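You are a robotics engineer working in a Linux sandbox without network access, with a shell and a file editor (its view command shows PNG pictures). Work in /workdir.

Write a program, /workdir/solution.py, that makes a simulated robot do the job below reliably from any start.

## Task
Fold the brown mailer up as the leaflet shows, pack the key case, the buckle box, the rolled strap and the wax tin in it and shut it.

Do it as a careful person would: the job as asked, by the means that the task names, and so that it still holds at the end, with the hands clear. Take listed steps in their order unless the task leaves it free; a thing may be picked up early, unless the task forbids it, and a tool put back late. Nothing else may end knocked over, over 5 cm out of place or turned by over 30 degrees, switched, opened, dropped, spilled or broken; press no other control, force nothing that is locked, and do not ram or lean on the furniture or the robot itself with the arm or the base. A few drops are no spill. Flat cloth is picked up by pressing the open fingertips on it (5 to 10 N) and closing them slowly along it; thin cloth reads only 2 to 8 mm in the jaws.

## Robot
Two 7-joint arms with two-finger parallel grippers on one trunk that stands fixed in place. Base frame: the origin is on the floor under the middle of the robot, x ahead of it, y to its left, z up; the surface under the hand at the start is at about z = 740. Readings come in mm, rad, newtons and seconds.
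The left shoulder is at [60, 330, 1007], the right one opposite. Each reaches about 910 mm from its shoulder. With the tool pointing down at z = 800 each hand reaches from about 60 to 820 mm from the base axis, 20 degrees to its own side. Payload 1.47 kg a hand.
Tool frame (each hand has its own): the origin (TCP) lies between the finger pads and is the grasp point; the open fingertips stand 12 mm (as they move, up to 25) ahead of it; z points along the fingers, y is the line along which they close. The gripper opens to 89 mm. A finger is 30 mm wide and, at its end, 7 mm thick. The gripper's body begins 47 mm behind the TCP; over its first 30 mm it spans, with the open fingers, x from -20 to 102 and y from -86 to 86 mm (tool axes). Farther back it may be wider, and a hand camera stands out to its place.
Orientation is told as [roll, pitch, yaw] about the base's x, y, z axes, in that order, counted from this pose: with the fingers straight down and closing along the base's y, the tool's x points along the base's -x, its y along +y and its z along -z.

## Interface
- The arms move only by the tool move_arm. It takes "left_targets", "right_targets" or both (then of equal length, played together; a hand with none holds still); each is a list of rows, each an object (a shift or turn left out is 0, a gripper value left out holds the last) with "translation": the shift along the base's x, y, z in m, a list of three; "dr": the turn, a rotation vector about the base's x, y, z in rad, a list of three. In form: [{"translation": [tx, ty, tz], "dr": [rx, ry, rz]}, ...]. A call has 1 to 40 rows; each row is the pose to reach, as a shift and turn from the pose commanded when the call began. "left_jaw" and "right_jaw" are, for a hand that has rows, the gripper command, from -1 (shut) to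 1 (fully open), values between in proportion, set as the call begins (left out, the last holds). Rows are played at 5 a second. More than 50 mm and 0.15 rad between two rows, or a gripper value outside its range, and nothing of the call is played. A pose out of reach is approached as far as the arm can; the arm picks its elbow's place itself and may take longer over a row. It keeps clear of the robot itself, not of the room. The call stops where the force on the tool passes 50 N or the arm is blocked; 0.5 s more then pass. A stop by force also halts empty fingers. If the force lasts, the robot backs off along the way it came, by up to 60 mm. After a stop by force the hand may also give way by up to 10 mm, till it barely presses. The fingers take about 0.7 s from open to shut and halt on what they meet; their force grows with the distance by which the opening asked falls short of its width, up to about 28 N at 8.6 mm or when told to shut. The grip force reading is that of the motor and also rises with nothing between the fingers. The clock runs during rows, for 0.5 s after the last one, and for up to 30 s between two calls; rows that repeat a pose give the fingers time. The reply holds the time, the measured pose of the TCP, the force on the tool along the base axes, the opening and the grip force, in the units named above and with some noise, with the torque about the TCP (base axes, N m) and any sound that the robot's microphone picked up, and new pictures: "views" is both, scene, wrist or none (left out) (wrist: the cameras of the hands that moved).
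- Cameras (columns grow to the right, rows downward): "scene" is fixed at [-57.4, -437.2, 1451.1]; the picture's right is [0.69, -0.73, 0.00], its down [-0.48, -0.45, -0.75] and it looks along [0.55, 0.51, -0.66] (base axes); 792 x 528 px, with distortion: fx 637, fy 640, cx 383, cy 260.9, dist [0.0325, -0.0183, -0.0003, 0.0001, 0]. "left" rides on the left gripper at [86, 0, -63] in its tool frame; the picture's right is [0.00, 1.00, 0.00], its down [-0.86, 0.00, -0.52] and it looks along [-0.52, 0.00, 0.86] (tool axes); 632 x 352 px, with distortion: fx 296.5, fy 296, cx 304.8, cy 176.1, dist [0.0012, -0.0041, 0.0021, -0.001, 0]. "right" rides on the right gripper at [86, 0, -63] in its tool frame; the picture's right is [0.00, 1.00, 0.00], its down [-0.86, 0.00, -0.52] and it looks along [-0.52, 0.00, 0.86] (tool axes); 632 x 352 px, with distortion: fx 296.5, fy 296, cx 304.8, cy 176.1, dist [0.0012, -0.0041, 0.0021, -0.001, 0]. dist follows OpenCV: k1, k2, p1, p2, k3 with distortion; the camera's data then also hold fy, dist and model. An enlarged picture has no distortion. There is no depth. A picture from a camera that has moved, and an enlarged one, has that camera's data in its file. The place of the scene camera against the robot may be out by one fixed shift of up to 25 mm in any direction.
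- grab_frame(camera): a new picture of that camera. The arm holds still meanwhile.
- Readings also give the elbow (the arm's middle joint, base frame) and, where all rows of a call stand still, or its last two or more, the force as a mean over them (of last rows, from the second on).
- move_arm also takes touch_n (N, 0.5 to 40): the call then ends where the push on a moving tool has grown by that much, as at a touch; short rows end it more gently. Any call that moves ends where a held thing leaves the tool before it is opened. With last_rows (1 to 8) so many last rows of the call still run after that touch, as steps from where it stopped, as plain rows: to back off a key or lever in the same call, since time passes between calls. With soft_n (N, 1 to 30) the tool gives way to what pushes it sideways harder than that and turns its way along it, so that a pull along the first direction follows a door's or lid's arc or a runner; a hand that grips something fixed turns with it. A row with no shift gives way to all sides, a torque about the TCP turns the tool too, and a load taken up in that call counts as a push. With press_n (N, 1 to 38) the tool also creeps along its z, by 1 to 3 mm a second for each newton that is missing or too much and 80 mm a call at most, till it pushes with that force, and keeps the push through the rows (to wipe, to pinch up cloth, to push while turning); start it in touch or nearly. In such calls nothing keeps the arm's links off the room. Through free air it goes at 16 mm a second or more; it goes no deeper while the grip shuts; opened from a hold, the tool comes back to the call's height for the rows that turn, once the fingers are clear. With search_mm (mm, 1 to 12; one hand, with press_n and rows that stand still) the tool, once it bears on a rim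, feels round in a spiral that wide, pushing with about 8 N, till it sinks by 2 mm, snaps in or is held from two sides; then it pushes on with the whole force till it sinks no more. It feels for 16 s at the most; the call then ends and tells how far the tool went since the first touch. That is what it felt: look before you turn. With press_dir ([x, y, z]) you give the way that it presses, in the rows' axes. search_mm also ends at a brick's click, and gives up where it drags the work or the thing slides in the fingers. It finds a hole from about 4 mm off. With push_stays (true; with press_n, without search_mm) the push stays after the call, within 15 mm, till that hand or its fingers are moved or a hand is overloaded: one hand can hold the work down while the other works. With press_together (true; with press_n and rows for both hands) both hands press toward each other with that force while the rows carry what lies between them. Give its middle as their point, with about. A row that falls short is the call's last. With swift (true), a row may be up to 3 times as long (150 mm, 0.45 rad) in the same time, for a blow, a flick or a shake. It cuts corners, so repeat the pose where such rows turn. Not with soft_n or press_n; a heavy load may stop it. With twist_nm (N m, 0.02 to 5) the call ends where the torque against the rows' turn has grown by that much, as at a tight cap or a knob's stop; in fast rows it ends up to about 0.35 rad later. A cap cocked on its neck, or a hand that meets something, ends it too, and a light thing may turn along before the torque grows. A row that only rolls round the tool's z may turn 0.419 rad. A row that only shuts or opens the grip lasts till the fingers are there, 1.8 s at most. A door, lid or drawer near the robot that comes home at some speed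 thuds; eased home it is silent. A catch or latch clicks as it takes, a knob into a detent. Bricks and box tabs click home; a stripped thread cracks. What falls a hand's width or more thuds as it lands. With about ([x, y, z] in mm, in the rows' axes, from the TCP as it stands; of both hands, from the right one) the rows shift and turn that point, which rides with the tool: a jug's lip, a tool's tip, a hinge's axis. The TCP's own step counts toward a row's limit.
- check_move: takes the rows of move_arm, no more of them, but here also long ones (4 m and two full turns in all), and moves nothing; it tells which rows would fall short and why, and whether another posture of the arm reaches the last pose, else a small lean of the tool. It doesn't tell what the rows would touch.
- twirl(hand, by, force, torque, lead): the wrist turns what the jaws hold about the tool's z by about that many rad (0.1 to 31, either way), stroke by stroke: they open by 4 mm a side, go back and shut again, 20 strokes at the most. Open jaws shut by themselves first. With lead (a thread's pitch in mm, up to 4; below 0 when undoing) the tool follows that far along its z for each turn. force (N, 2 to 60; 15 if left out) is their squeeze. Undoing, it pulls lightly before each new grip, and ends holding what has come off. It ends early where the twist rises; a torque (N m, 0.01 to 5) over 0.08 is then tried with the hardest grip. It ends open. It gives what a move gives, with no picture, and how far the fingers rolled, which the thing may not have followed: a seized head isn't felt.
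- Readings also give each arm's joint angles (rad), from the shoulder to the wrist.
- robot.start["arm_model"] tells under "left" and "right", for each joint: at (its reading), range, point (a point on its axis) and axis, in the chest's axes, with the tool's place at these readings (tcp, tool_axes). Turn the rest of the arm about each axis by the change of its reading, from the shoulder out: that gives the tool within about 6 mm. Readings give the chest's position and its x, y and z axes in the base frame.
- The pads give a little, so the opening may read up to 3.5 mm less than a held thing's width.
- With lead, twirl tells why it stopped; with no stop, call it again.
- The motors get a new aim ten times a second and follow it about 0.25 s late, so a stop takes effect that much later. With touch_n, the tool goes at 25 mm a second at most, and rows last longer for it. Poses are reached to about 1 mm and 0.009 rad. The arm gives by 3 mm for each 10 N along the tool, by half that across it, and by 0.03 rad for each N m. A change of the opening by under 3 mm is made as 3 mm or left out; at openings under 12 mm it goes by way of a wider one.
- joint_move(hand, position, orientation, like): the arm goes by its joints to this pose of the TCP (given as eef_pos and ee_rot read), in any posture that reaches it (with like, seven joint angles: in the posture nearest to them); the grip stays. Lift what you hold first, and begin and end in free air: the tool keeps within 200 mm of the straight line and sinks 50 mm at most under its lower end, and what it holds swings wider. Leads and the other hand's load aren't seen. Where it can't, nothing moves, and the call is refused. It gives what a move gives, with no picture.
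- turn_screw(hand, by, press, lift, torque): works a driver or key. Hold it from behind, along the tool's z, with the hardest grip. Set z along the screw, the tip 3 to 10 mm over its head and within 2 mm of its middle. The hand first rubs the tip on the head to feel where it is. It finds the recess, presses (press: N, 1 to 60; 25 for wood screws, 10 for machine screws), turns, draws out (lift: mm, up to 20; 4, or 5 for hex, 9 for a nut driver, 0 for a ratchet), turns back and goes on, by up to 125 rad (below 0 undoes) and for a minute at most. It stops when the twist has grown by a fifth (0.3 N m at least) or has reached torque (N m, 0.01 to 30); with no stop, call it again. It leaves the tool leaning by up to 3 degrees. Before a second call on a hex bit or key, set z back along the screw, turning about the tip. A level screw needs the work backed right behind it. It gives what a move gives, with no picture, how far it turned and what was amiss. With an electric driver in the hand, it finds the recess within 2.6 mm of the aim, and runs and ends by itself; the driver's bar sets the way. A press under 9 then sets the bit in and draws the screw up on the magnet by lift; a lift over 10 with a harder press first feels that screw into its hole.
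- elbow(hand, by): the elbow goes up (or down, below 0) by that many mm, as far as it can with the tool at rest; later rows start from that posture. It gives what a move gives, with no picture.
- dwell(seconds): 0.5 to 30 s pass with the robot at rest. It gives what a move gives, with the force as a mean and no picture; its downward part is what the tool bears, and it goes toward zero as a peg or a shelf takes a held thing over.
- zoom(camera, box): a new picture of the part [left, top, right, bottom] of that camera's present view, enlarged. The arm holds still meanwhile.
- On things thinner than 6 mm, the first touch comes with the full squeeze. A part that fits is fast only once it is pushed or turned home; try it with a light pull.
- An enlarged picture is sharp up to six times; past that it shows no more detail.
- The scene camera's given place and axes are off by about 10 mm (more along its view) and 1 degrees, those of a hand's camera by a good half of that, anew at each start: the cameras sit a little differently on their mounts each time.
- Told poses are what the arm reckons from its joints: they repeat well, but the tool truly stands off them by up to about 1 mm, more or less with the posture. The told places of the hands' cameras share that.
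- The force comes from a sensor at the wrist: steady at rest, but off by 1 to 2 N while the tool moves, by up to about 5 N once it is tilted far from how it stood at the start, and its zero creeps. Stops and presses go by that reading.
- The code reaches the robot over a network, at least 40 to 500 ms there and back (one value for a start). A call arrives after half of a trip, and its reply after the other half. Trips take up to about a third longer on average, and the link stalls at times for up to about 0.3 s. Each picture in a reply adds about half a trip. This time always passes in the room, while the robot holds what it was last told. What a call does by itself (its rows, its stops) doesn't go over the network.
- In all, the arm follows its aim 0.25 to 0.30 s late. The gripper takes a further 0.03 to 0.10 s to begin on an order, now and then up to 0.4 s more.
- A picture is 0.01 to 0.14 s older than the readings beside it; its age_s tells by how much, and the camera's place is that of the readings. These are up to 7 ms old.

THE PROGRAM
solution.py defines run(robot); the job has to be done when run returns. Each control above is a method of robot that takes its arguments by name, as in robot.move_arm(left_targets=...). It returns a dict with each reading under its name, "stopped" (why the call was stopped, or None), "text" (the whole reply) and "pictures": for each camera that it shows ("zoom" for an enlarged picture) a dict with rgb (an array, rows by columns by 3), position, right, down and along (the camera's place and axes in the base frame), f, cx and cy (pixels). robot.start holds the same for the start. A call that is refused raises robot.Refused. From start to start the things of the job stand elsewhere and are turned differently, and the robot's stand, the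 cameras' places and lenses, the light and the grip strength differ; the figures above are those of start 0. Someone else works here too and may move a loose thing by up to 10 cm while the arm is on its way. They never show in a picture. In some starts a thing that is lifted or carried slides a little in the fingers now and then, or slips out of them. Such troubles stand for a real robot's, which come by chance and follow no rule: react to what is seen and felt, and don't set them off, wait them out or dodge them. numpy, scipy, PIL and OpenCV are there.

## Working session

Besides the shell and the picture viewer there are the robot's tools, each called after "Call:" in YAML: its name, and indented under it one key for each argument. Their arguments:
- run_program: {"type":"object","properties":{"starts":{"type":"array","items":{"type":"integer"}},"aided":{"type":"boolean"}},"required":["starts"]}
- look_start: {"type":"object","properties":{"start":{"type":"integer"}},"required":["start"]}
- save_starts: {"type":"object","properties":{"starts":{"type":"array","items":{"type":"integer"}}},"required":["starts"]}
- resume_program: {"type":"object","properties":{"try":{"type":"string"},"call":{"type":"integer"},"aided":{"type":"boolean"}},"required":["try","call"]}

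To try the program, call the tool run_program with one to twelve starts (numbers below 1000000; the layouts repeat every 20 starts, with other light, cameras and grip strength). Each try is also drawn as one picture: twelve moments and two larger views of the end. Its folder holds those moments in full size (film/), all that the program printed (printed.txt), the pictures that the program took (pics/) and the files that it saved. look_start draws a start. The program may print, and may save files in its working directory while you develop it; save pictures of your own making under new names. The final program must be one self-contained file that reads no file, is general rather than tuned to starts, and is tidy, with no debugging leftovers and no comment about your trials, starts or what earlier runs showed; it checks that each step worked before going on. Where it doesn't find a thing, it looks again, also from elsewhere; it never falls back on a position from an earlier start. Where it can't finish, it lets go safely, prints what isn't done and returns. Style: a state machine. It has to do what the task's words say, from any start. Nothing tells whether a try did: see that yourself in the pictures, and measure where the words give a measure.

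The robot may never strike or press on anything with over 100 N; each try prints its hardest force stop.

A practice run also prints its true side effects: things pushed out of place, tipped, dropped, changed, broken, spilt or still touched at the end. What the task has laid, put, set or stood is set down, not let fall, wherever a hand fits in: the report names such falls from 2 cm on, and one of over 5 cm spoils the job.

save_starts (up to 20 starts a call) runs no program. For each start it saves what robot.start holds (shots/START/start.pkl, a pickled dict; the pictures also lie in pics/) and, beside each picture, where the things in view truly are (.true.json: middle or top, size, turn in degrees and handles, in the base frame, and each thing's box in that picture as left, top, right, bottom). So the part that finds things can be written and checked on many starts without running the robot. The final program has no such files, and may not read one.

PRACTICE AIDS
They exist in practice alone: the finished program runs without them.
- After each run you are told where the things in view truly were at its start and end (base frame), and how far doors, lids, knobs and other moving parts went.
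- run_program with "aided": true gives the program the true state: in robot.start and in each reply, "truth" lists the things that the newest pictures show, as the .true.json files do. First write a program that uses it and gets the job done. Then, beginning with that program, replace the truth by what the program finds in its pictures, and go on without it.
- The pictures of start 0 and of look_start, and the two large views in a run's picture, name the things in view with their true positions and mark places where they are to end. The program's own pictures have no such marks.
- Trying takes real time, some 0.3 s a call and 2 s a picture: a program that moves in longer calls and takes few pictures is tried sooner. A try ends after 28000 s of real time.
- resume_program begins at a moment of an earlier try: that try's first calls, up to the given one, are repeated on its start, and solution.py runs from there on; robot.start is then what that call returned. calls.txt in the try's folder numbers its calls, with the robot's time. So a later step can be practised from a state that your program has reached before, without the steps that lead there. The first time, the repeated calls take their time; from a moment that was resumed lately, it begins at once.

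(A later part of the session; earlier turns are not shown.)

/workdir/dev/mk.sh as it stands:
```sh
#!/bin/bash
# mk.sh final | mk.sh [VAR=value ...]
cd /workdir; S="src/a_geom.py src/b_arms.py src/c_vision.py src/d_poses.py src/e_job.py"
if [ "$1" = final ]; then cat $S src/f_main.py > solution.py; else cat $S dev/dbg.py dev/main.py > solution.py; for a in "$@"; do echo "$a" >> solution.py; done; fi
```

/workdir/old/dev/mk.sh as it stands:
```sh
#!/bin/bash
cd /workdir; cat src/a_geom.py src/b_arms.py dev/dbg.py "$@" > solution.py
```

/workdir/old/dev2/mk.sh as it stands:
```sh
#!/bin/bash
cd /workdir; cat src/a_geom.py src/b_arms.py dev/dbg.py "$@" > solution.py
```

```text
start 152: the program ran to its end; ended at 1068 s after 482 calls; force stops 4, the hardest at 59 N; side effects: none; picture: runs/091_start152/film.png
truly, at the start (base frame, mm): brown mailer middle [392.0, 213.0, 741.0], turned -108.0 degrees; key case middle [374.0, -121.0, 758.0], turned -13.0 degrees; brown mailer inside top [395.0, 212.0, 743.0], turned -108.0 degrees; buckle box middle [351.0, -210.0, 759.0], turned -13.0 degrees; rolled strap middle [446.0, -231.0, 759.0], turned -13.0 degrees; wax tin middle [472.0, -143.0, 758.0], turned -13.0 degrees; brown mailer back wall middle [483.0, 184.0, 741.0], turned to -0.0 degrees (shut 90.0, open 0.0); brown mailer right back ear middle [442.0, 62.0, 741.0], turned to 0.0 degrees (shut 90.0, open 0.0); spares board middle [404.0, -181.0, 744.0], turned -13.0 degrees; brown mailer right outer wall middle [351.0, 85.0, 741.0], turned to 0.0 degrees (shut 90.0, open 0.0); brown mailer right lid wing middle [538.0, 45.0, 741.0], turned to 0.0 degrees (shut 90.0, open 0.0); brown mailer lid middle [572.0, 156.0, 741.0], turned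 to 0.0 degrees (shut 90.0, open 0.0); brown mailer right wall top middle [340.0, 51.0, 741.0], turned to 0.0 degrees (shut 90.0, open 0.0); brown mailer right inner wall middle [330.0, 19.0, 741.0], turned to 0.0 degrees (shut 90.0, open 0.0); brown mailer right front ear middle [263.0, 119.0, 741.0], turned to -0.0 degrees (shut 90.0, open 0.0); brown mailer front wall middle [301.0, 242.0, 741.0], turned to 0.0 degrees (shut 90.0, open 0.0)
truly, at the end (base frame, mm): brown mailer middle [475.0, 217.0, 741.0], turned -75.0 degrees; key case middle [374.0, -121.0, 758.0], turned -13.0 degrees; brown mailer inside top [479.0, 218.0, 743.0], turned -75.0 degrees; buckle box middle [351.0, -210.0, 759.0], turned -13.0 degrees; rolled strap middle [446.0, -231.0, 759.0], turned -13.0 degrees; wax tin middle [472.0, -143.0, 758.0], turned -13.0 degrees; brown mailer right lid wing middle [590.0, 129.0, 865.0], turned to 0.0 degrees (shut 90.0, open 0.0); brown mailer left lid wing middle [530.0, 352.0, 865.0], turned to 0.8 degrees (shut 90.0, open 0.0); brown mailer tuck flap middle [570.0, 243.0, 954.0], turned to -0.0 degrees (shut 90.0, open 0.0); brown mailer left inner wall middle [442.0, 340.0, 809.0], turned to 70.8 degrees (shut 90.0, open 0.0); brown mailer left wall top middle [436.0, 363.0, 787.0], turned to 29.5 degrees (shut 90.0, open 0.0); brown mailer right inner wall middle [527.0, 25.0, 772.0], turned to 0.4 degrees (shut 90.0, open 0.0); brown mailer lid middle [560.0, 240.0, 864.0], turned to 9.8 degrees (shut 90.0, open 0.0); brown mailer left front ear middle [412.0, 307.0, 773.0], turned to 83.7 degrees (shut 90.0, open 0.0); brown mailer right wall top middle [518.0, 56.0, 762.0], turned to 0.3 degrees (shut 90.0, open 0.0); brown mailer right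 back ear middle [550.0, 121.0, 778.0], turned to 65.2 degrees (shut 90.0, open 0.0)
truly, parts that move: brown mailer back wall turns from 90 (shut) to 0 (open) degrees: -0 at the start, -0 to 94.5 on the way, 74 at the end; brown mailer right back ear turns from 90 (shut) to 0 (open) degrees: 0 at the start, 0 to 138.7 on the way, 65.2 at the end; brown mailer right outer wall turns from 90 (shut) to 0 (open) degrees: 0 at the start, 0 to 42.2 on the way, 17.6 at the end; brown mailer right lid wing turns from 90 (shut) to 0 (open) degrees: 0 at the start, 0 to 0 on the way, 0 at the end; brown mailer lid turns from 90 (shut) to 0 (open) degrees: 0 at the start, 0 to 23.5 on the way, 9.8 at the end; brown mailer right wall top turns from 90 (shut) to 0 (open) degrees: 0 at the start, -0.7 to 3 on the way, 0.3 at the end; brown mailer right inner wall turns from 90 (shut) to 0 (open) degrees: 0 at the start, 0 to 1.7 on the way, 0.4 at the end; brown mailer right front ear turns from 90 (shut) to 0 (open) degrees: -0 at the start, -32 to 139.8 on the way, 79.1 at the end
roll the left side in: the left wall is 37.6 mm thick
roll the left side in: the left wall is 43.2 mm thick
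roll the left side in: the left outer crease did not fold
Not done: roll the left side in, tip the lid back, roll the right side in, place it for packing, pack the key case, pack the buckle box, pack the rolled strap, pack the wax tin, check the goods, fold the wings in, fold the tuck, shut the lid, check the box

start 153: the program ran to its end; ended at 1270 s after 555 calls; force stops 0; side effects: none; picture: runs/091_start153/film.png
truly, at the start (base frame, mm): brown mailer middle [380.0, 258.0, 741.0], turned -98.0 degrees; key case middle [446.0, -169.0, 758.0], turned 7.0 degrees; brown mailer inside top [384.0, 257.0, 743.0], turned -98.0 degrees; buckle box middle [456.0, -260.0, 759.0], turned 7.0 degrees; rolled strap middle [552.0, -248.0, 759.0], turned 7.0 degrees; wax tin middle [546.0, -156.0, 758.0], turned 7.0 degrees; spares board middle [495.0, -215.0, 744.0], turned 7.0 degrees; brown mailer back wall middle [475.0, 244.0, 741.0], turned to -0.0 degrees (shut 90.0, open 0.0); brown mailer right back ear middle [455.0, 117.0, 741.0], turned to 0.0 degrees (shut 90.0, open 0.0); brown mailer right outer wall middle [361.0, 124.0, 741.0], turned to 0.0 degrees (shut 90.0, open 0.0); brown mailer right wall top middle [356.0, 90.0, 741.0], turned to 0.0 degrees (shut 90.0, open 0.0); brown mailer front wall middle [286.0, 271.0, 741.0], turned to 0.0 degrees (shut 90.0, open 0.0); brown mailer lid middle [568.0, 230.0, 741.0], turned to 0.0 degrees (shut 90.0, open 0.0); brown mailer right lid wing middle [552.0, 116.0, 741.0], turned to 0.0 degrees (shut 90.0, open 0.0); brown mailer right inner wall middle [351.0, 56.0, 741.0], turned to 0.0 degrees (shut 90.0, open 0.0); brown mailer right front ear middle [268.0, 144.0, 741.0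], turned to -0.0 degrees (shut 90.0, open 0.0)
truly, at the end (base frame, mm): brown mailer right wall top middle [524.0, 52.0, 804.0], turned to 90.8 degrees (shut 90.0, open 0.0); brown mailer left wall top middle [447.0, 237.0, 805.0], turned to 88.7 degrees (shut 90.0, open 0.0); brown mailer right lid wing middle [521.0, 59.0, 779.0], turned to 89.0 degrees (shut 90.0, open 0.0); brown mailer right outer wall middle [525.0, 49.0, 773.0], turned to 89.6 degrees (shut 90.0, open 0.0); brown mailer left lid wing middle [450.0, 229.0, 779.0], turned to 89.0 degrees (shut 90.0, open 0.0); brown mailer left outer wall middle [446.0, 240.0, 773.0], turned to 89.6 degrees (shut 90.0, open 0.0); brown mailer right inner wall middle [523.0, 55.0, 773.0], turned to 88.5 degrees (shut 90.0, open 0.0); brown mailer left inner wall middle [449.0, 233.0, 774.0], turned to 90.7 degrees (shut 90.0, open 0.0); brown mailer lid middle [486.0, 144.0, 802.0], turned to 90.9 degrees (shut 90.0, open 0.0); brown mailer front wall middle [426.0, 119.0, 773.0], turned to 89.2 degrees (shut 90.0, open 0.0); brown mailer tuck flap middle [429.0, 121.0, 772.0], turned to 88.7 degrees (shut 90.0, open 0.0); brown mailer back wall middle [544.0, 169.0, 773.0], turned to 91.2 degrees (shut 90.0, open 0.0); spares board middle [495.0, -215.0, 744.0], turned 7.0 degrees; mailer leaflet middle [830.0, 208.0, 873.0], turned -98.0 degrees
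truly, parts that move: brown mailer back wall turns from 90 (shut) to 0 (open) degrees: -0 at the start, -0 to 101.2 on the way, 91.2 at the end; brown mailer right back ear turns from 90 (shut) to 0 (open) degrees: 0 at the start, -1.4 to 139 on the way, 89.6 at the end; brown mailer right outer wall turns from 90 (shut) to 0 (open) degrees: 0 at the start, 0 to 90.4 on the way, 89.6 at the end; brown mailer right wall top turns from 90 (shut) to 0 (open) degrees: 0 at the start, -0.7 to 99.3 on the way, 90.8 at the end; brown mailer front wall turns from 90 (shut) to 0 (open) degrees: 0 at the start, 0 to 150.1 on the way, 89.2 at the end; brown mailer lid turns from 90 (shut) to 0 (open) degrees: 0 at the start, -18.8 to 90.9 on the way, 90.9 at the end; brown mailer right lid wing turns from 90 (shut) to 0 (open) degrees: 0 at the start, -0.3 to 99.7 on the way, 89 at the end; brown mailer right inner wall turns from 90 (shut) to 0 (open) degrees: 0 at the start, 0 to 108.3 on the way, 88.5 at the end

start 154: the program ran to its end; ended at 1155 s after 545 calls; force stops 0; side effects: none; picture: runs/091_start154/film.png
truly, at the start (base frame, mm): brown mailer middle [410.0, 285.0, 741.0], turned -60.0 degrees; key case middle [557.0, -175.0, 758.0], turned -166.0 degrees; brown mailer inside top [413.0, 287.0, 743.0], turned -60.0 degrees; buckle box middle [536.0, -86.0, 759.0], turned -166.0 degrees; rolled strap middle [442.0, -110.0, 759.0], turned -166.0 degrees; wax tin middle [459.0, -201.0, 758.0], turned -166.0 degrees; brown mailer right outer wall middle [477.0, 168.0, 741.0], turned to 0.0 degrees (shut 90.0, open 0.0); brown mailer right wall top middle [495.0, 138.0, 741.0], turned to 0.0 degrees (shut 90.0, open 0.0);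 brown mailer right back ear middle [556.0, 220.0, 741.0], turned to 0.0 degrees (shut 90.0, open 0.0); brown mailer right front ear middle [393.0, 126.0, 741.0], turned to -0.0 degrees (shut 90.0, open 0.0); brown mailer back wall middle [493.0, 333.0, 741.0], turned to -0.0 degrees (shut 90.0, open 0.0); brown mailer right inner wall middle [512.0, 108.0, 741.0], turned to 0.0 degrees (shut 90.0, open 0.0); brown mailer front wall middle [327.0, 237.0, 741.0], turned to 0.0 degrees (shut 90.0, open 0.0); spares board middle [502.0, -136.0, 744.0], turned -166.0 degrees; brown mailer right lid wing middle [633.0, 280.0, 741.0], turned to 0.0 degrees (shut 90.0, open 0.0); brown mailer lid middle [574.0, 379.0, 741.0], turned to 0.0 degrees (shut 90.0, open 0.0)
truly, at the end (base frame, mm): brown mailer right wall top middle [531.0, 53.0, 805.0], turned to 86.8 degrees (shut 90.0, open 0.0); brown mailer left wall top middle [454.0, 238.0, 805.0], turned to 90.3 degrees (shut 90.0, open 0.0); brown mailer right lid wing middle [528.0, 60.0, 779.0], turned to 89.0 degrees (shut 90.0, open 0.0); brown mailer left lid wing middle [457.0, 231.0, 779.0], turned to 89.0 degrees (shut 90.0, open 0.0); brown mailer right outer wall middle [533.0, 50.0, 773.0], turned to 89.6 degrees (shut 90.0, open 0.0); brown mailer left outer wall middle [453.0, 241.0, 773.0], turned to 89.6 degrees (shut 90.0, open 0.0); brown mailer right inner wall middle [530.0, 56.0, 774.0], turned to 92.6 degrees (shut 90.0, open 0.0); brown mailer left inner wall middle [456.0, 235.0, 773.0], turned to 89.1 degrees (shut 90.0, open 0.0); brown mailer lid middle [493.0, 146.0, 802.0], turned to 90.9 degrees (shut 90.0, open 0.0); spares board middle [502.0, -136.0, 744.0], turned -166.0 degrees;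 brown mailer front wall middle [433.0, 121.0, 773.0], turned to 89.2 degrees (shut 90.0, open 0.0); brown mailer tuck flap middle [436.0, 122.0, 772.0], turned to 88.7 degrees (shut 90.0, open 0.0); brown mailer back wall middle [551.0, 170.0, 773.0], turned to 91.2 degrees (shut 90.0, open 0.0)
truly, parts that move: brown mailer right outer wall turns from 90 (shut) to 0 (open) degrees: 0 at the start, 0 to 90.4 on the way, 89.6 at the end; brown mailer right wall top turns from 90 (shut) to 0 (open) degrees: 0 at the start, -0.7 to 99.6 on the way, 86.8 at the end; brown mailer right back ear turns from 90 (shut) to 0 (open) degrees: 0 at the start, -0.4 to 139.3 on the way, 89.6 at the end; brown mailer right front ear turns from 90 (shut) to 0 (open) degrees: -0 at the start, -38.5 to 139.8 on the way, 89.6 at the end; brown mailer back wall turns from 90 (shut) to 0 (open) degrees: -0 at the start, -0 to 99.5 on the way, 91.2 at the end; brown mailer right inner wall turns from 90 (shut) to 0 (open) degrees: 0 at the start, -0.1 to 110.5 on the way, 92.6 at the end; brown mailer front wall turns from 90 (shut) to 0 (open) degrees: 0 at the start, 0 to 150.9 on the way, 89.2 at the end; brown mailer right lid wing turns from 90 (shut) to 0 (open) degrees: 0 at the start, -0.5 to 99.6 on the way, 89 at the end

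start 155: the program ran to its end; ended at 1152 s after 557 calls; force stops 0; side effects: none; picture: runs/091_start155/film.png
truly, at the start (base frame, mm): brown mailer middle [317.0, 176.0, 741.0], turned -93.0 degrees; key case middle [453.0, -264.0, 758.0], turned -162.0 degrees; brown mailer inside top [321.0, 176.0, 743.0], turned -93.0 degrees; buckle box middle [427.0, -176.0, 759.0], turned -162.0 degrees; rolled strap middle [335.0, -205.0, 759.0], turned -162.0 degrees; wax tin middle [357.0, -294.0, 758.0], turned -162.0 degrees; brown mailer right lid wing middle [501.0, 50.0, 741.0], turned to 0.0 degrees (shut 90.0, open 0.0); brown mailer right back ear middle [403.0, 42.0, 741.0], turned to 0.0 degrees (shut 90.0, open 0.0); brown mailer back wall middle [413.0, 171.0, 741.0], turned to -0.0 degrees (shut 90.0, open 0.0); brown mailer lid middle [506.0, 165.0, 741.0], turned to -0.0 degrees (shut 90.0, open 0.0); brown mailer right outer wall middle [309.0, 41.0, 741.0], turned to 0.0 degrees (shut 90.0, open 0.0); brown mailer tuck flap middle [596.0, 160.0, 741.0], turned to -0.0 degrees (shut 90.0, open 0.0); brown mailer right wall top middle [307.0, 7.0, 741.0], turned to 0.0 degrees (shut 90.0, open 0.0); spares board middle [396.0, -227.0, 744.0], turned -162.0 degrees; brown mailer right inner wall middle [305.0, -28.0, 741.0], turned to 0.0 degrees (shut 90.0, open 0.0); brown mailer left lid wing middle [514.0, 280.0, 741.0], turned to 0.0 degrees (shut 90.0, open 0.0)
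truly, at the end (base frame, mm): brown mailer right wall top middle [526.0, 51.0, 804.0], turned to 91.4 degrees (shut 90.0, open 0.0); brown mailer left wall top middle [451.0, 237.0, 805.0], turned to 89.7 degrees (shut 90.0, open 0.0); brown mailer right lid wing middle [523.0, 58.0, 779.0], turned to 89.0 degrees (shut 90.0, open 0.0); brown mailer left lid wing middle [454.0, 229.0, 779.0], turned to 89.0 degrees (shut 90.0, open 0.0); brown mailer right outer wall middle [527.0, 48.0, 773.0], turned to 89.6 degrees (shut 90.0, open 0.0); brown mailer left outer wall middle [450.0, 240.0, 773.0], turned to 89.6 degrees (shut 90.0, open 0.0); brown mailer right inner wall middle [525.0, 54.0, 773.0], turned to 87.9 degrees (shut 90.0, open 0.0); brown mailer left inner wall middle [452.0, 233.0, 774.0], turned to 89.7 degrees (shut 90.0, open 0.0); brown mailer lid middle [489.0, 144.0, 802.0], turned to 90.9 degrees (shut 90.0, open 0.0); brown mailer front wall middle [429.0, 119.0, 773.0], turned to 89.1 degrees (shut 90.0, open 0.0); brown mailer tuck flap middle [432.0, 121.0, 772.0], turned to 88.7 degrees (shut 90.0, open 0.0); brown mailer back wall middle [547.0, 167.0, 773.0], turned to 91.2 degrees (shut 90.0, open 0.0); spares board middle [396.0, -227.0, 744.0], turned -162.0 degrees; mailer leaflet middle [866.0, 198.0, 873.0], turned -78.0 degrees
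truly, parts that move: brown mailer right lid wing turns from 90 (shut) to 0 (open) degrees: 0 at the start, -0.5 to 99.4 on the way, 89 at the end; brown mailer right back ear turns from 90 (shut) to 0 (open) degrees: 0 at the start, 0 to 140.2 on the way, 89.6 at the end; brown mailer back wall turns from 90 (shut) to 0 (open) degrees: -0 at the start, -0 to 97.2 on the way, 91.2 at the end; brown mailer lid turns from 90 (shut) to 0 (open) degrees: -0 at the start, -17.3 to 90.9 on the way, 90.9 at the end; brown mailer right outer wall turns from 90 (shut) to 0 (open) degrees: 0 at the start, 0 to 90.4 on the way, 89.6 at the end; brown mailer tuck flap turns from 90 (shut) to 0 (open) degrees: -0 at the start, -1.3 to 112.2 on the way, 88.7 at the end; brown mailer right wall top turns from 90 (shut) to 0 (open) degrees: 0 at the start, -0.7 to 99.7 on the way, 91.4 at the end; brown mailer right inner wall turns from 90 (shut) to 0 (open) degrees: 0 at the start, 0 to 108.8 on the way, 87.9 at the end

start 156: the program ran to its end; ended at 1094 s after 572 calls; force stops 1, the hardest at 50 N; side effects: none; picture: runs/091_start156/film.png
truly, at the start (base frame, mm): brown mailer middle [445.0, 118.0, 741.0], turned -111.0 degrees; key case middle [446.0, -235.0, 758.0], turned -84.0 degrees; brown mailer inside top [449.0, 117.0, 743.0], turned -111.0 degrees; buckle box middle [354.0, -242.0, 759.0], turned -84.0 degrees; rolled strap middle [364.0, -339.0, 759.0], turned -84.0 degrees; wax tin middle [456.0, -336.0, 758.0], turned -84.0 degrees; brown mailer back wall middle [534.0, 84.0, 741.0], turned to -0.0 degrees (shut 90.0, open 0.0); brown mailer right outer wall middle [397.0, -8.0, 741.0], turned to 0.0 degrees (shut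 90.0, open 0.0); brown mailer front wall middle [356.0, 151.0, 741.0], turned to 0.0 degrees (shut 90.0, open 0.0); brown mailer right back ear middle [488.0, -36.0, 741.0], turned to 0.0 degrees (shut 90.0, open 0.0); spares board middle [398.0, -283.0, 744.0], turned -84.0 degrees; brown mailer right wall top middle [385.0, -41.0, 741.0], turned to 0.0 degrees (shut 90.0, open 0.0); brown mailer right front ear middle [311.0, 31.0, 741.0], turned to -0.0 degrees (shut 90.0, open 0.0); brown mailer left outer wall middle [492.0, 244.0, 741.0], turned to 0.0 degrees (shut 90.0, open 0.0); brown mailer lid middle [622.0, 51.0, 741.0], turned to 0.0 degrees (shut 90.0, open 0.0); brown mailer left back ear middle [578.0, 205.0, 741.0], turned to 0.0 degrees (shut 90.0, open 0.0)
truly, at the end (base frame, mm): brown mailer left wall top middle [452.0, 238.0, 805.0], turned to 89.5 degrees (shut 90.0, open 0.0); brown mailer right wall top middle [529.0, 53.0, 805.0], turned to 86.4 degrees (shut 90.0, open 0.0); brown mailer left lid wing middle [455.0, 230.0, 779.0], turned to 89.0 degrees (shut 90.0, open 0.0); brown mailer right lid wing middle [526.0, 60.0, 779.0], turned to 89.0 degrees (shut 90.0, open 0.0); brown mailer left outer wall middle [451.0, 241.0, 773.0], turned to 89.6 degrees (shut 90.0, open 0.0); brown mailer right outer wall middle [530.0, 50.0, 773.0], turned to 89.6 degrees (shut 90.0, open 0.0); brown mailer right inner wall middle [527.0, 56.0, 774.0], turned to 93.0 degrees (shut 90.0, open 0.0); brown mailer left inner wall middle [453.0, 234.0, 774.0], turned to 89.8 degrees (shut 90.0, open 0.0); brown mailer lid middle [491.0, 145.0, 802.0], turned to 90.8 degrees (shut 90.0, open 0.0); brown mailer front wall middle [431.0, 120.0, 773.0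], turned to 89.2 degrees (shut 90.0, open 0.0); brown mailer tuck flap middle [434.0, 122.0, 772.0], turned to 88.8 degrees (shut 90.0, open 0.0); brown mailer back wall middle [549.0, 170.0, 773.0], turned to 91.2 degrees (shut 90.0, open 0.0); spares board middle [404.0, -276.0, 744.0], turned -86.0 degrees
truly, parts that move: brown mailer back wall turns from 90 (shut) to 0 (open) degrees: -0 at the start, -0 to 100.7 on the way, 91.2 at the end; brown mailer right outer wall turns from 90 (shut) to 0 (open) degrees: 0 at the start, 0 to 90.4 on the way, 89.6 at the end; brown mailer front wall turns from 90 (shut) to 0 (open) degrees: 0 at the start, 0 to 150.9 on the way, 89.2 at the end; brown mailer right back ear turns from 90 (shut) to 0 (open) degrees: 0 at the start, -1.2 to 136.3 on the way, 89.6 at the end; brown mailer right wall top turns from 90 (shut) to 0 (open) degrees: 0 at the start, -0.7 to 98.4 on the way, 86.4 at the end; brown mailer right front ear turns from 90 (shut) to 0 (open) degrees: -0 at the start, -38.3 to 138.4 on the way, 89.6 at the end; brown mailer left outer wall turns from 90 (shut) to 0 (open) degrees: 0 at the start, -0.2 to 91.1 on the way, 89.6 at the end; brown mailer lid turns from 90 (shut) to 0 (open) degrees: 0 at the start, -17.3 to 90.8 on the way, 90.8 at the end
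pack the key case: the key case slipped out

start 157: the program ran to its end; ended at 1309 s after 547 calls; force stops 0; side effects: none; picture: runs/091_start157/film.png
truly, at the start (base frame, mm): brown mailer middle [435.0, 246.0, 741.0], turned -127.0 degrees; key case middle [377.0, -91.0, 758.0], turned -10.0 degrees; brown mailer inside top [438.0, 243.0, 743.0], turned -127.0 degrees; buckle box middle [358.0, -181.0, 759.0], turned -10.0 degrees; rolled strap middle [454.0, -199.0, 759.0], turned -10.0 degrees; wax tin middle [476.0, -110.0, 758.0], turned -10.0 degrees; spares board middle [410.0, -150.0, 744.0], turned -10.0 degrees; brown mailer front wall middle [358.0, 302.0, 741.0], turned to 0.0 degrees (shut 90.0, open 0.0); brown mailer right outer wall middle [354.0, 137.0, 741.0], turned to 0.0 degrees (shut 90.0, open 0.0); brown mailer right front ear middle [282.0, 199.0, 741.0], turned to -0.0 degrees (shut 90.0, open 0.0); brown mailer back wall middle [512.0, 189.0, 741.0], turned to -0.0 degrees (shut 90.0, open 0.0); brown mailer right lid wing middle [519.0, 39.0, 741.0], turned to 0.0 degrees (shut 90.0, open 0.0); brown mailer right wall top middle [333.0, 109.0, 741.0], turned to 0.0 degrees (shut 90.0, open 0.0); brown mailer right back ear middle [434.0, 86.0, 741.0], turned to 0.0 degrees (shut 90.0, open 0.0); brown mailer left outer wall middle [515.0, 354.0, 741.0], turned to 0.0 degrees (shut 90.0, open 0.0); brown mailer left front ear middle [436.0, 405.0, 741.0], turned to -0.0 degrees (shut 90.0, open 0.0)
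truly, at the end (base frame, mm): brown mailer left wall top middle [455.0, 238.0, 805.0], turned to 89.8 degrees (shut 90.0, open 0.0); brown mailer right wall top middle [530.0, 52.0, 805.0], turned to 88.1 degrees (shut 90.0, open 0.0); brown mailer left lid wing middle [457.0, 231.0, 779.0], turned to 89.0 degrees (shut 90.0, open 0.0); brown mailer right lid wing middle [526.0, 60.0, 779.0], turned to 89.0 degrees (shut 90.0, open 0.0); brown mailer left outer wall middle [453.0, 241.0, 773.0], turned to 89.6 degrees (shut 90.0, open 0.0); brown mailer right outer wall middle [531.0, 49.0, 773.0], turned to 89.6 degrees (shut 90.0, open 0.0); brown mailer right inner wall middle [528.0, 56.0, 774.0], turned to 91.2 degrees (shut 90.0, open 0.0); brown mailer left inner wall middle [456.0, 235.0, 774.0], turned to 89.6 degrees (shut 90.0, open 0.0); brown mailer lid middle [492.0, 145.0, 803.0], turned to 90.6 degrees (shut 90.0, open 0.0); brown mailer tuck flap middle [435.0, 122.0, 772.0], turned to 89.1 degrees (shut 90.0, open 0.0); brown mailer front wall middle [432.0, 121.0, 773.0], turned to 89.1 degrees (shut 90.0, open 0.0); brown mailer back wall middle [551.0, 169.0, 773.0], turned to 91.2 degrees (shut 90.0, open 0.0); spares board middle [410.0, -150.0, 744.0], turned -10.0 degrees; mailer leaflet middle [840.0, 153.0, 873.0], turned -109.0 degrees
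truly, parts that move: brown mailer front wall turns from 90 (shut) to 0 (open) degrees: 0 at the start, 0 to 150.8 on the way, 89.1 at the end; brown mailer right outer wall turns from 90 (shut) to 0 (open) degrees: 0 at the start, -0.1 to 90.4 on the way, 89.6 at the end; brown mailer right front ear turns from 90 (shut) to 0 (open) degrees: -0 at the start, -37.9 to 140.5 on the way, 89.6 at the end; brown mailer back wall turns from 90 (shut) to 0 (open) degrees: -0 at the start, -0 to 99.6 on the way, 91.2 at the end; brown mailer right lid wing turns from 90 (shut) to 0 (open) degrees: 0 at the start, 0 to 100 on the way, 89 at the end; brown mailer right wall top turns from 90 (shut) to 0 (open) degrees: 0 at the start, -0.7 to 99.4 on the way, 88.1 at the end; brown mailer right back ear turns from 90 (shut) to 0 (open) degrees: 0 at the start, -0.8 to 138.7 on the way, 89.6 at the end; brown mailer left outer wall turns from 90 (shut) to 0 (open) degrees: 0 at the start, -0.2 to 91.2 on the way, 89.6 at the end
```

View /workdir/runs/091_start152/film.png

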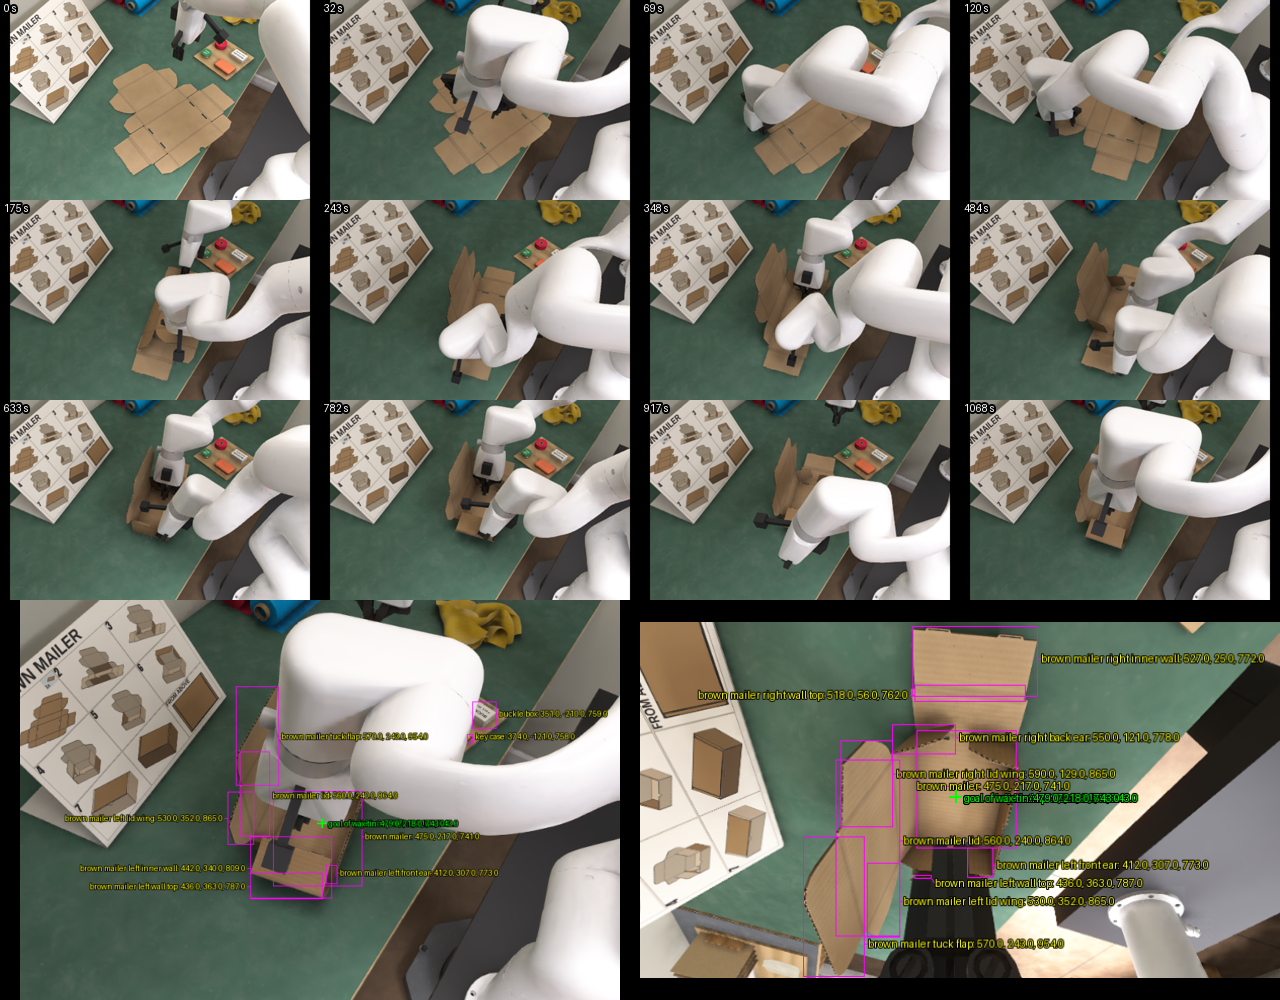

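```bash
cd /workdir; ls runs/091_start152 runs/091_start152/film; sed -n 255,345p runs/091_start152/calls.txt | cut -c1-220; cat dev/dbg.py
```

```text
runs/091_start152:
calls.txt
film
film.png
pics
printed.txt
solution.py

runs/091_start152/film:
00_0s.png
01_32s.png
02_69s.png
03_120s.png
04_175s.png
05_243s.png
06_348s.png
07_484s.png
08_633s.png
09_782s.png
10_917s.png
11_1068s.png
255 566.7 s move_arm
256 567.9 s move_arm
257 571.2 s move_arm
258 572.9 s joint_move
259 574.2 s dwell
260 574.4 s grab_frame
261 577.6 s joint_move
262 578.9 s dwell
263 579.1 s grab_frame
264 583.8 s joint_move
265 585.5 s joint_move
266 587.9 s move_arm
267 588.1 s grab_frame
268 588.5 s grab_frame
269 591.1 s move_arm
270 592.5 s move_arm
271 594.5 s move_arm
272 595.9 s move_arm
273 601.4 s move_arm
274 602.6 s move_arm
275 607.2 s move_arm
276 609.3 s move_arm
277 611.5 s move_arm
278 613.5 s move_arm
279 615.0 s move_arm
280 617.1 s move_arm
281 620.9 s move_arm
282 623.1 s move_arm
283 625.0 s move_arm
284 626.8 s move_arm
285 628.4 s move_arm
286 630.2 s move_arm
287 633.5 s move_arm
288 634.9 s move_arm
289 636.9 s move_arm
290 638.1 s move_arm
291 641.4 s move_arm
292 644.4 s move_arm
293 645.8 s move_arm
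294 647.9 s move_arm
295 649.1 s move_arm
296 650.5 s move_arm
297 652.2 s move_arm
298 653.4 s move_arm
299 656.1 s dwell
300 658.9 s move_arm
301 661.3 s move_arm
302 664.3 s move_arm
303 667.6 s joint_move
304 668.9 s dwell
305 669.2 s grab_frame
306 670.9 s joint_move
307 672.2 s dwell
308 672.4 s grab_frame
309 676.9 s joint_move
310 678.4 s joint_move
311 680.7 s move_arm
312 681.0 s grab_frame
313 681.5 s grab_frame
314 683.9 s move_arm
315 685.3 s move_arm
316 687.3 s move_arm
317 688.7 s move_arm
318 694.1 s move_arm
319 696.1 s move_arm
320 698.4 s move_arm
321 700.4 s move_arm
322 701.8 s move_arm
323 704.1 s move_arm
324 707.9 s move_arm
325 710.1 s move_arm
326 711.8 s move_arm
327 714.0 s move_arm
328 715.9 s move_arm
329 718.2 s move_arm
330 720.4 s move_arm
331 723.2 s move_arm
332 726.4 s move_arm
333 727.8 s move_arm
334 729.8 s move_arm
335 731.2 s move_arm
336 738.8 s move_arm
337 741.7 s move_arm
338 744.7 s move_arm
339 748.9 s move_arm
340 753.1 s move_arm
341 757.4 s move_arm
342 761.6 s move_arm
343 765.8 s move_arm
344 770.0 s move_arm
345 774.2 s move_arm

# ---- development aids
import pickle, time, traceback
np.set_printoptions(precision=1, suppress=True, linewidth=200)
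def trace(*a):
    with open('trace.txt','a') as f: print(*a,file=f)
def tname(n):
    n=n.replace('brown mailer ','')
    if n in('front wall','back wall'): return n.split()[0]
    if 'tuck' in n: return 'tuck'
    return n.replace(' lid wing',' wing').replace(' outer wall',' outer').replace(' wall top',' top').replace(' inner wall',' inner')
def abbr(k): return ''.join(w[0] for w in k.split()).upper() if ' ' in k else k
class Spy:
    """wraps the robot, logs every call"""
    def __init__(s,robot,n=0):
        s.r=robot; s.start=robot.start; s.Refused=robot.Refused; s.log=[]; s.ang={}; s.box=None; s.things={}; s.n=n; s.tag=''; s.line=(0,); s.job=None; s.t=0; s.shorts=[]
        s.note(robot.start,'start')
    def dump(s): pickle.dump(s.log,open('log.pkl','wb'))
    def note(s,r,what):
        old=dict(s.things)
        for t in r.get('truth',[]):
            if t['name']=='brown mailer': s.box=t
            elif 'now' in t: s.ang[tname(t['name'])]=t['now']
            else: s.things[t['name']]=t
        for k,t in s.things.items():
            if k in old and 'centre' in t and np.abs(np.subtract(t['centre'],old[k]['centre'])).max()>3 and not(s.job and s.job.held==k): trace('   MOVED',k,old[k]['centre'],'->',t['centre'],t.get('yaw'),t.get('tilt'))
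        if 'left_eef_pos' not in r: return
        s.t=r['t']; j=s.job
        e={k:v for k,v in r.items() if k not in('pictures','truth','arm_model')}; e.update(ang=dict(s.ang),box=s.box,things=dict(s.things),n=s.n,tag=s.tag,what=what,belief=(j.mailer.place,j.mailer.angles) if j and j.mailer else None)
        s.log.append(e)
        if s.n%25==0: s.dump()
        M=j.arms.frame.R if j else np.eye(3)
        f=lambda h:' '.join('%.0f'%v for v in np.array(r.get(h+'_mean force',r[h+'_force']))@M)
        prev=s.log[-2]['ang'] if len(s.log)>1 else {}
        ch=' '.join(f"{abbr(k)}={v:.0f}" for k,v in s.ang.items() if abs(v-prev.get(k,0))>1.5)
        bx=f"({s.box['centre'][0]:.0f},{s.box['centre'][1]:.0f},{s.box['centre'][2]-741.5:.0f}) {s.box['yaw']+90:.0f}/{s.box['tilt']}" if s.box else ''
        ex=[l for l in r['text'].split('\n') if any(k in l for k in('out of reach','sound','heard','click','thud'))]
        if any('out of reach' in e for e in ex): s.shorts.append((s.n,s.tag))
        line=(ch,bx,[np.round(np.array(r[h+'_force'])/3).tolist()+[round(r[h+'_gripper_width']/2)] for h in('left','right')]); same=line[1:]==s.line[1:] and not ch; s.line=line
        if not same or ex or r.get('stopped'):
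            trace(f"{s.n} t{r['t']:.0f} L[{f('left')}]w{r['left_gripper_width']:.0f} R[{f('right')}]w{r['right_gripper_width']:.0f} {bx} {ch}",*(['STOP',r['stopped'][:90]] if r.get('stopped') else []),*[e.replace('out of reach, approached as far as the arm can','SHORT')[:170] for e in ex])
    def place(s): return vec(s.box['centre'][0],s.box['centre'][1],(s.box['yaw']+270)%360-180)
    def __getattr__(s,name):
        f=getattr(s.r,name)
        def g(**k):
            s.n+=1
            r=f(**k)
            if name!='check_move': s.note(r,name)
            return r
        return g
```

```bash
cd /workdir; dev/mk.sh GIVEUP=2 "STOP='tip the lid back'"; cat dev/res.py; cat dev/lg.py
```

```text
# res.py RUN 'state name' [k-th] -> prints call number, appends RESUME to solution.py
import sys,pickle,glob,cv2,numpy as np
run=sorted(glob.glob('/workdir/runs/%s*'%sys.argv[1]))[-1]; D=pickle.load(open(run+'/looks.pkl','rb'))
d=[s for s in D['snaps'] if sys.argv[2] in s['tag']][int(sys.argv[3]) if len(sys.argv)>3 else 0]
d['room']=[np.round(cv2.resize(a,(80,60),interpolation=cv2.INTER_AREA)).astype(int).tolist() for a in D['room']]
open('/workdir/solution.py','a').write('RESUME=%r\n'%d); print(run.split('/')[-1],'call',d['n'],d['tag'])
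# lg.py RUN a b : print log entries in the true box frame
import sys,pickle,glob
exec(open('/workdir/dev/view.py').read().split("if __name__")[0])
run=sorted(glob.glob('/workdir/runs/%s*'%sys.argv[1]))[-1]; log={e['n']:e for e in pickle.load(open(run+'/log.pkl','rb'))}
for n in range(int(sys.argv[2]),int(sys.argv[3])+1):
    if n not in log: continue
    e=log[n]; F,H=state(e)
    print(n,e['what'],'t%.1f'%e['t'],np.array(e['box']['centre']),e['box']['yaw']+90,*[f"{h} tip{T(vec(0,0,tip_reach(w)))} w{w:.1f} f{np.array(e[k+'_force'])@F.R}" for h,k,(T,w,c) in zip('LR',('left','right'),H)],e.get('stopped') or '')
```

Call:
run_program:
  starts: [152,149]
  aided: true

```text
start 152: the program ran to its end; ended at 785 s after 356 calls; force stops 0; side effects: none; picture: runs/092_start152/film.png
truly, at the start (base frame, mm): brown mailer middle [392.0, 213.0, 741.0], turned -108.0 degrees; key case middle [374.0, -121.0, 758.0], turned -13.0 degrees; brown mailer inside top [395.0, 212.0, 743.0], turned -108.0 degrees; buckle box middle [351.0, -210.0, 759.0], turned -13.0 degrees; rolled strap middle [446.0, -231.0, 759.0], turned -13.0 degrees; wax tin middle [472.0, -143.0, 758.0], turned -13.0 degrees; brown mailer back wall middle [483.0, 184.0, 741.0], turned to -0.0 degrees (shut 90.0, open 0.0); brown mailer right back ear middle [442.0, 62.0, 741.0], turned to 0.0 degrees (shut 90.0, open 0.0); spares board middle [404.0, -181.0, 744.0], turned -13.0 degrees; brown mailer right outer wall middle [351.0, 85.0, 741.0], turned to 0.0 degrees (shut 90.0, open 0.0); brown mailer right lid wing middle [538.0, 45.0, 741.0], turned to 0.0 degrees (shut 90.0, open 0.0); brown mailer lid middle [572.0, 156.0, 741.0], turned to 0.0 degrees (shut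 90.0, open 0.0); brown mailer right wall top middle [340.0, 51.0, 741.0], turned to 0.0 degrees (shut 90.0, open 0.0); brown mailer right inner wall middle [330.0, 19.0, 741.0], turned to 0.0 degrees (shut 90.0, open 0.0); brown mailer right front ear middle [263.0, 119.0, 741.0], turned to -0.0 degrees (shut 90.0, open 0.0); brown mailer front wall middle [301.0, 242.0, 741.0], turned to 0.0 degrees (shut 90.0, open 0.0)
truly, at the end (base frame, mm): brown mailer middle [500.0, 149.0, 741.0], turned -68.0 degrees; key case middle [374.0, -121.0, 758.0], turned -13.0 degrees; brown mailer inside top [504.0, 150.0, 743.0], turned -68.0 degrees; buckle box middle [351.0, -210.0, 759.0], turned -13.0 degrees; brown mailer front wall middle [440.0, 125.0, 773.0], turned to 89.5 degrees (shut 90.0, open 0.0); brown mailer left wall top middle [463.0, 242.0, 805.0], turned to 88.3 degrees (shut 90.0, open 0.0); brown mailer left front ear middle [430.0, 229.0, 772.0], turned to 89.6 degrees (shut 90.0, open 0.0); brown mailer left inner wall middle [464.0, 238.0, 774.0], turned to 91.1 degrees (shut 90.0, open 0.0); brown mailer lid middle [560.0, 173.0, 867.0], turned to 0.2 degrees (shut 90.0, open 0.0); brown mailer left outer wall middle [461.0, 245.0, 773.0], turned to 89.6 degrees (shut 90.0, open 0.0); brown mailer left lid wing middle [517.0, 280.0, 868.0], turned to 1.0 degrees (shut 90.0, open 0.0); brown mailer right wall top middle [537.0, 56.0, 804.0], turned to 90.8 degrees (shut 90.0, open 0.0); brown mailer back wall middle [560.0, 173.0, 773.0], turned to 89.4 degrees (shut 90.0, open 0.0); brown mailer tuck flap middle [561.0, 173.0, 957.0], turned to -0.0 degrees (shut 90.0, open 0.0); brown mailer right front ear middle [504.0, 43.0, 772.0], turned to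 89.6 degrees (shut 90.0, open 0.0); brown mailer right inner wall middle [536.0, 60.0, 773.0], turned to 88.6 degrees (shut 90.0, open 0.0)
truly, parts that move: brown mailer back wall turns from 90 (shut) to 0 (open) degrees: -0 at the start, -0 to 102.5 on the way, 89.4 at the end; brown mailer right back ear turns from 90 (shut) to 0 (open) degrees: 0 at the start, -2 to 139.6 on the way, 89.6 at the end; brown mailer right outer wall turns from 90 (shut) to 0 (open) degrees: 0 at the start, -0.1 to 90.4 on the way, 89.6 at the end; brown mailer right lid wing turns from 90 (shut) to 0 (open) degrees: 0 at the start, 0 to 0 on the way, 0 at the end; brown mailer lid turns from 90 (shut) to 0 (open) degrees: 0 at the start, -0.7 to 14.6 on the way, 0.2 at the end; brown mailer right wall top turns from 90 (shut) to 0 (open) degrees: 0 at the start, -0.7 to 99.2 on the way, 90.8 at the end; brown mailer right inner wall turns from 90 (shut) to 0 (open) degrees: 0 at the start, 0 to 109 on the way, 88.6 at the end; brown mailer right front ear turns from 90 (shut) to 0 (open) degrees: -0 at the start, -37.1 to 140.2 on the way, 89.6 at the end
end tip the lid back call 356 t 785 shorts [] rise {1: 0.2, -1: 0.4}

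start 149: the program ran to its end; ended at 611 s after 301 calls; force stops 0; side effects: none; picture: runs/092_start149/film.png
truly, at the start (base frame, mm): brown mailer middle [350.0, 283.0, 741.0], turned -58.0 degrees; key case middle [510.0, -146.0, 758.0], turned -135.0 degrees; brown mailer inside top [353.0, 285.0, 743.0], turned -58.0 degrees; buckle box middle [447.0, -79.0, 759.0], turned -135.0 degrees; rolled strap middle [378.0, -147.0, 759.0], turned -135.0 degrees; wax tin middle [439.0, -217.0, 758.0], turned -135.0 degrees; brown mailer right outer wall middle [422.0, 169.0, 741.0], turned to 0.0 degrees (shut 90.0, open 0.0); spares board middle [443.0, -139.0, 744.0], turned -135.0 degrees; brown mailer back wall middle [431.0, 334.0, 741.0], turned to -0.0 degrees (shut 90.0, open 0.0); brown mailer right back ear middle [498.0, 225.0, 741.0], turned to 0.0 degrees (shut 90.0, open 0.0); brown mailer right wall top middle [441.0, 140.0, 741.0], turned to 0.0 degrees (shut 90.0, open 0.0); brown mailer front wall middle [269.0, 232.0, 741.0], turned to 0.0 degrees (shut 90.0, open 0.0); brown mailer right front ear middle [339.0, 124.0, 741.0], turned to -0.0 degrees (shut 90.0, open 0.0); brown mailer right inner wall middle [459.0, 111.0, 741.0], turned to 0.0 degrees (shut 90.0, open 0.0); brown mailer lid middle [510.0, 385.0, 741.0], turned to -0.0 degrees (shut 90.0, open 0.0); brown mailer right lid wing middle [573.0, 288.0, 741.0], turned to 0.0 degrees (shut 90.0, open 0.0)
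truly, at the end (base frame, mm): brown mailer middle [473.0, 240.0, 741.0], turned -72.0 degrees; key case middle [510.0, -146.0, 758.0], turned -135.0 degrees; brown mailer inside top [477.0, 241.0, 743.0], turned -72.0 degrees; buckle box middle [447.0, -79.0, 759.0], turned -135.0 degrees; rolled strap middle [378.0, -147.0, 759.0], turned -135.0 degrees; wax tin middle [439.0, -217.0, 758.0], turned -135.0 degrees; brown mailer right lid wing middle [568.0, 149.0, 868.0], turned to 0.0 degrees (shut 90.0, open 0.0); brown mailer lid middle [533.0, 259.0, 867.0], turned to 5.6 degrees (shut 90.0, open 0.0); brown mailer left wall top middle [443.0, 335.0, 805.0], turned to 88.4 degrees (shut 90.0, open 0.0); brown mailer right front ear middle [470.0, 128.0, 773.0], turned to 79.4 degrees (shut 90.0, open 0.0); brown mailer left lid wing middle [498.0, 369.0, 868.0], turned to 1.1 degrees (shut 90.0, open 0.0); brown mailer right back ear middle [540.0, 151.0, 773.0], turned to 79.4 degrees (shut 90.0, open 0.0); brown mailer left front ear middle [408.0, 324.0, 773.0], turned to 89.5 degrees (shut 90.0, open 0.0); brown mailer front wall middle [411.0, 220.0, 773.0], turned to 88.0 degrees (shut 90.0, open 0.0); brown mailer left inner wall middle [444.0, 332.0, 774.0], turned to 90.9 degrees (shut 90.0, open 0.0); brown mailer back wall middle [536.0, 259.0, 773.0], turned to 87.6 degrees (shut 90.0, open 0.0)
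truly, parts that move: brown mailer right outer wall turns from 90 (shut) to 0 (open) degrees: 0 at the start, 0 to 40.5 on the way, 15.1 at the end; brown mailer back wall turns from 90 (shut) to 0 (open) degrees: -0 at the start, -0 to 99 on the way, 87.6 at the end; brown mailer right back ear turns from 90 (shut) to 0 (open) degrees: 0 at the start, -0.5 to 139.8 on the way, 79.4 at the end; brown mailer right wall top turns from 90 (shut) to 0 (open) degrees: 0 at the start, -0.7 to 4.2 on the way, 0.5 at the end; brown mailer front wall turns from 90 (shut) to 0 (open) degrees: 0 at the start, 0 to 149.9 on the way, 88 at the end; brown mailer right front ear turns from 90 (shut) to 0 (open) degrees: -0 at the start, -34.3 to 139.6 on the way, 79.4 at the end; brown mailer right inner wall turns from 90 (shut) to 0 (open) degrees: 0 at the start, -0.2 to 3.1 on the way, 0.8 at the end; brown mailer lid turns from 90 (shut) to 0 (open) degrees: -0 at the start, -0 to 17.7 on the way, 5.6 at the end
end tip the lid back call 301 t 611 shorts [] rise {1: 0.3, -1: 0.8}
```

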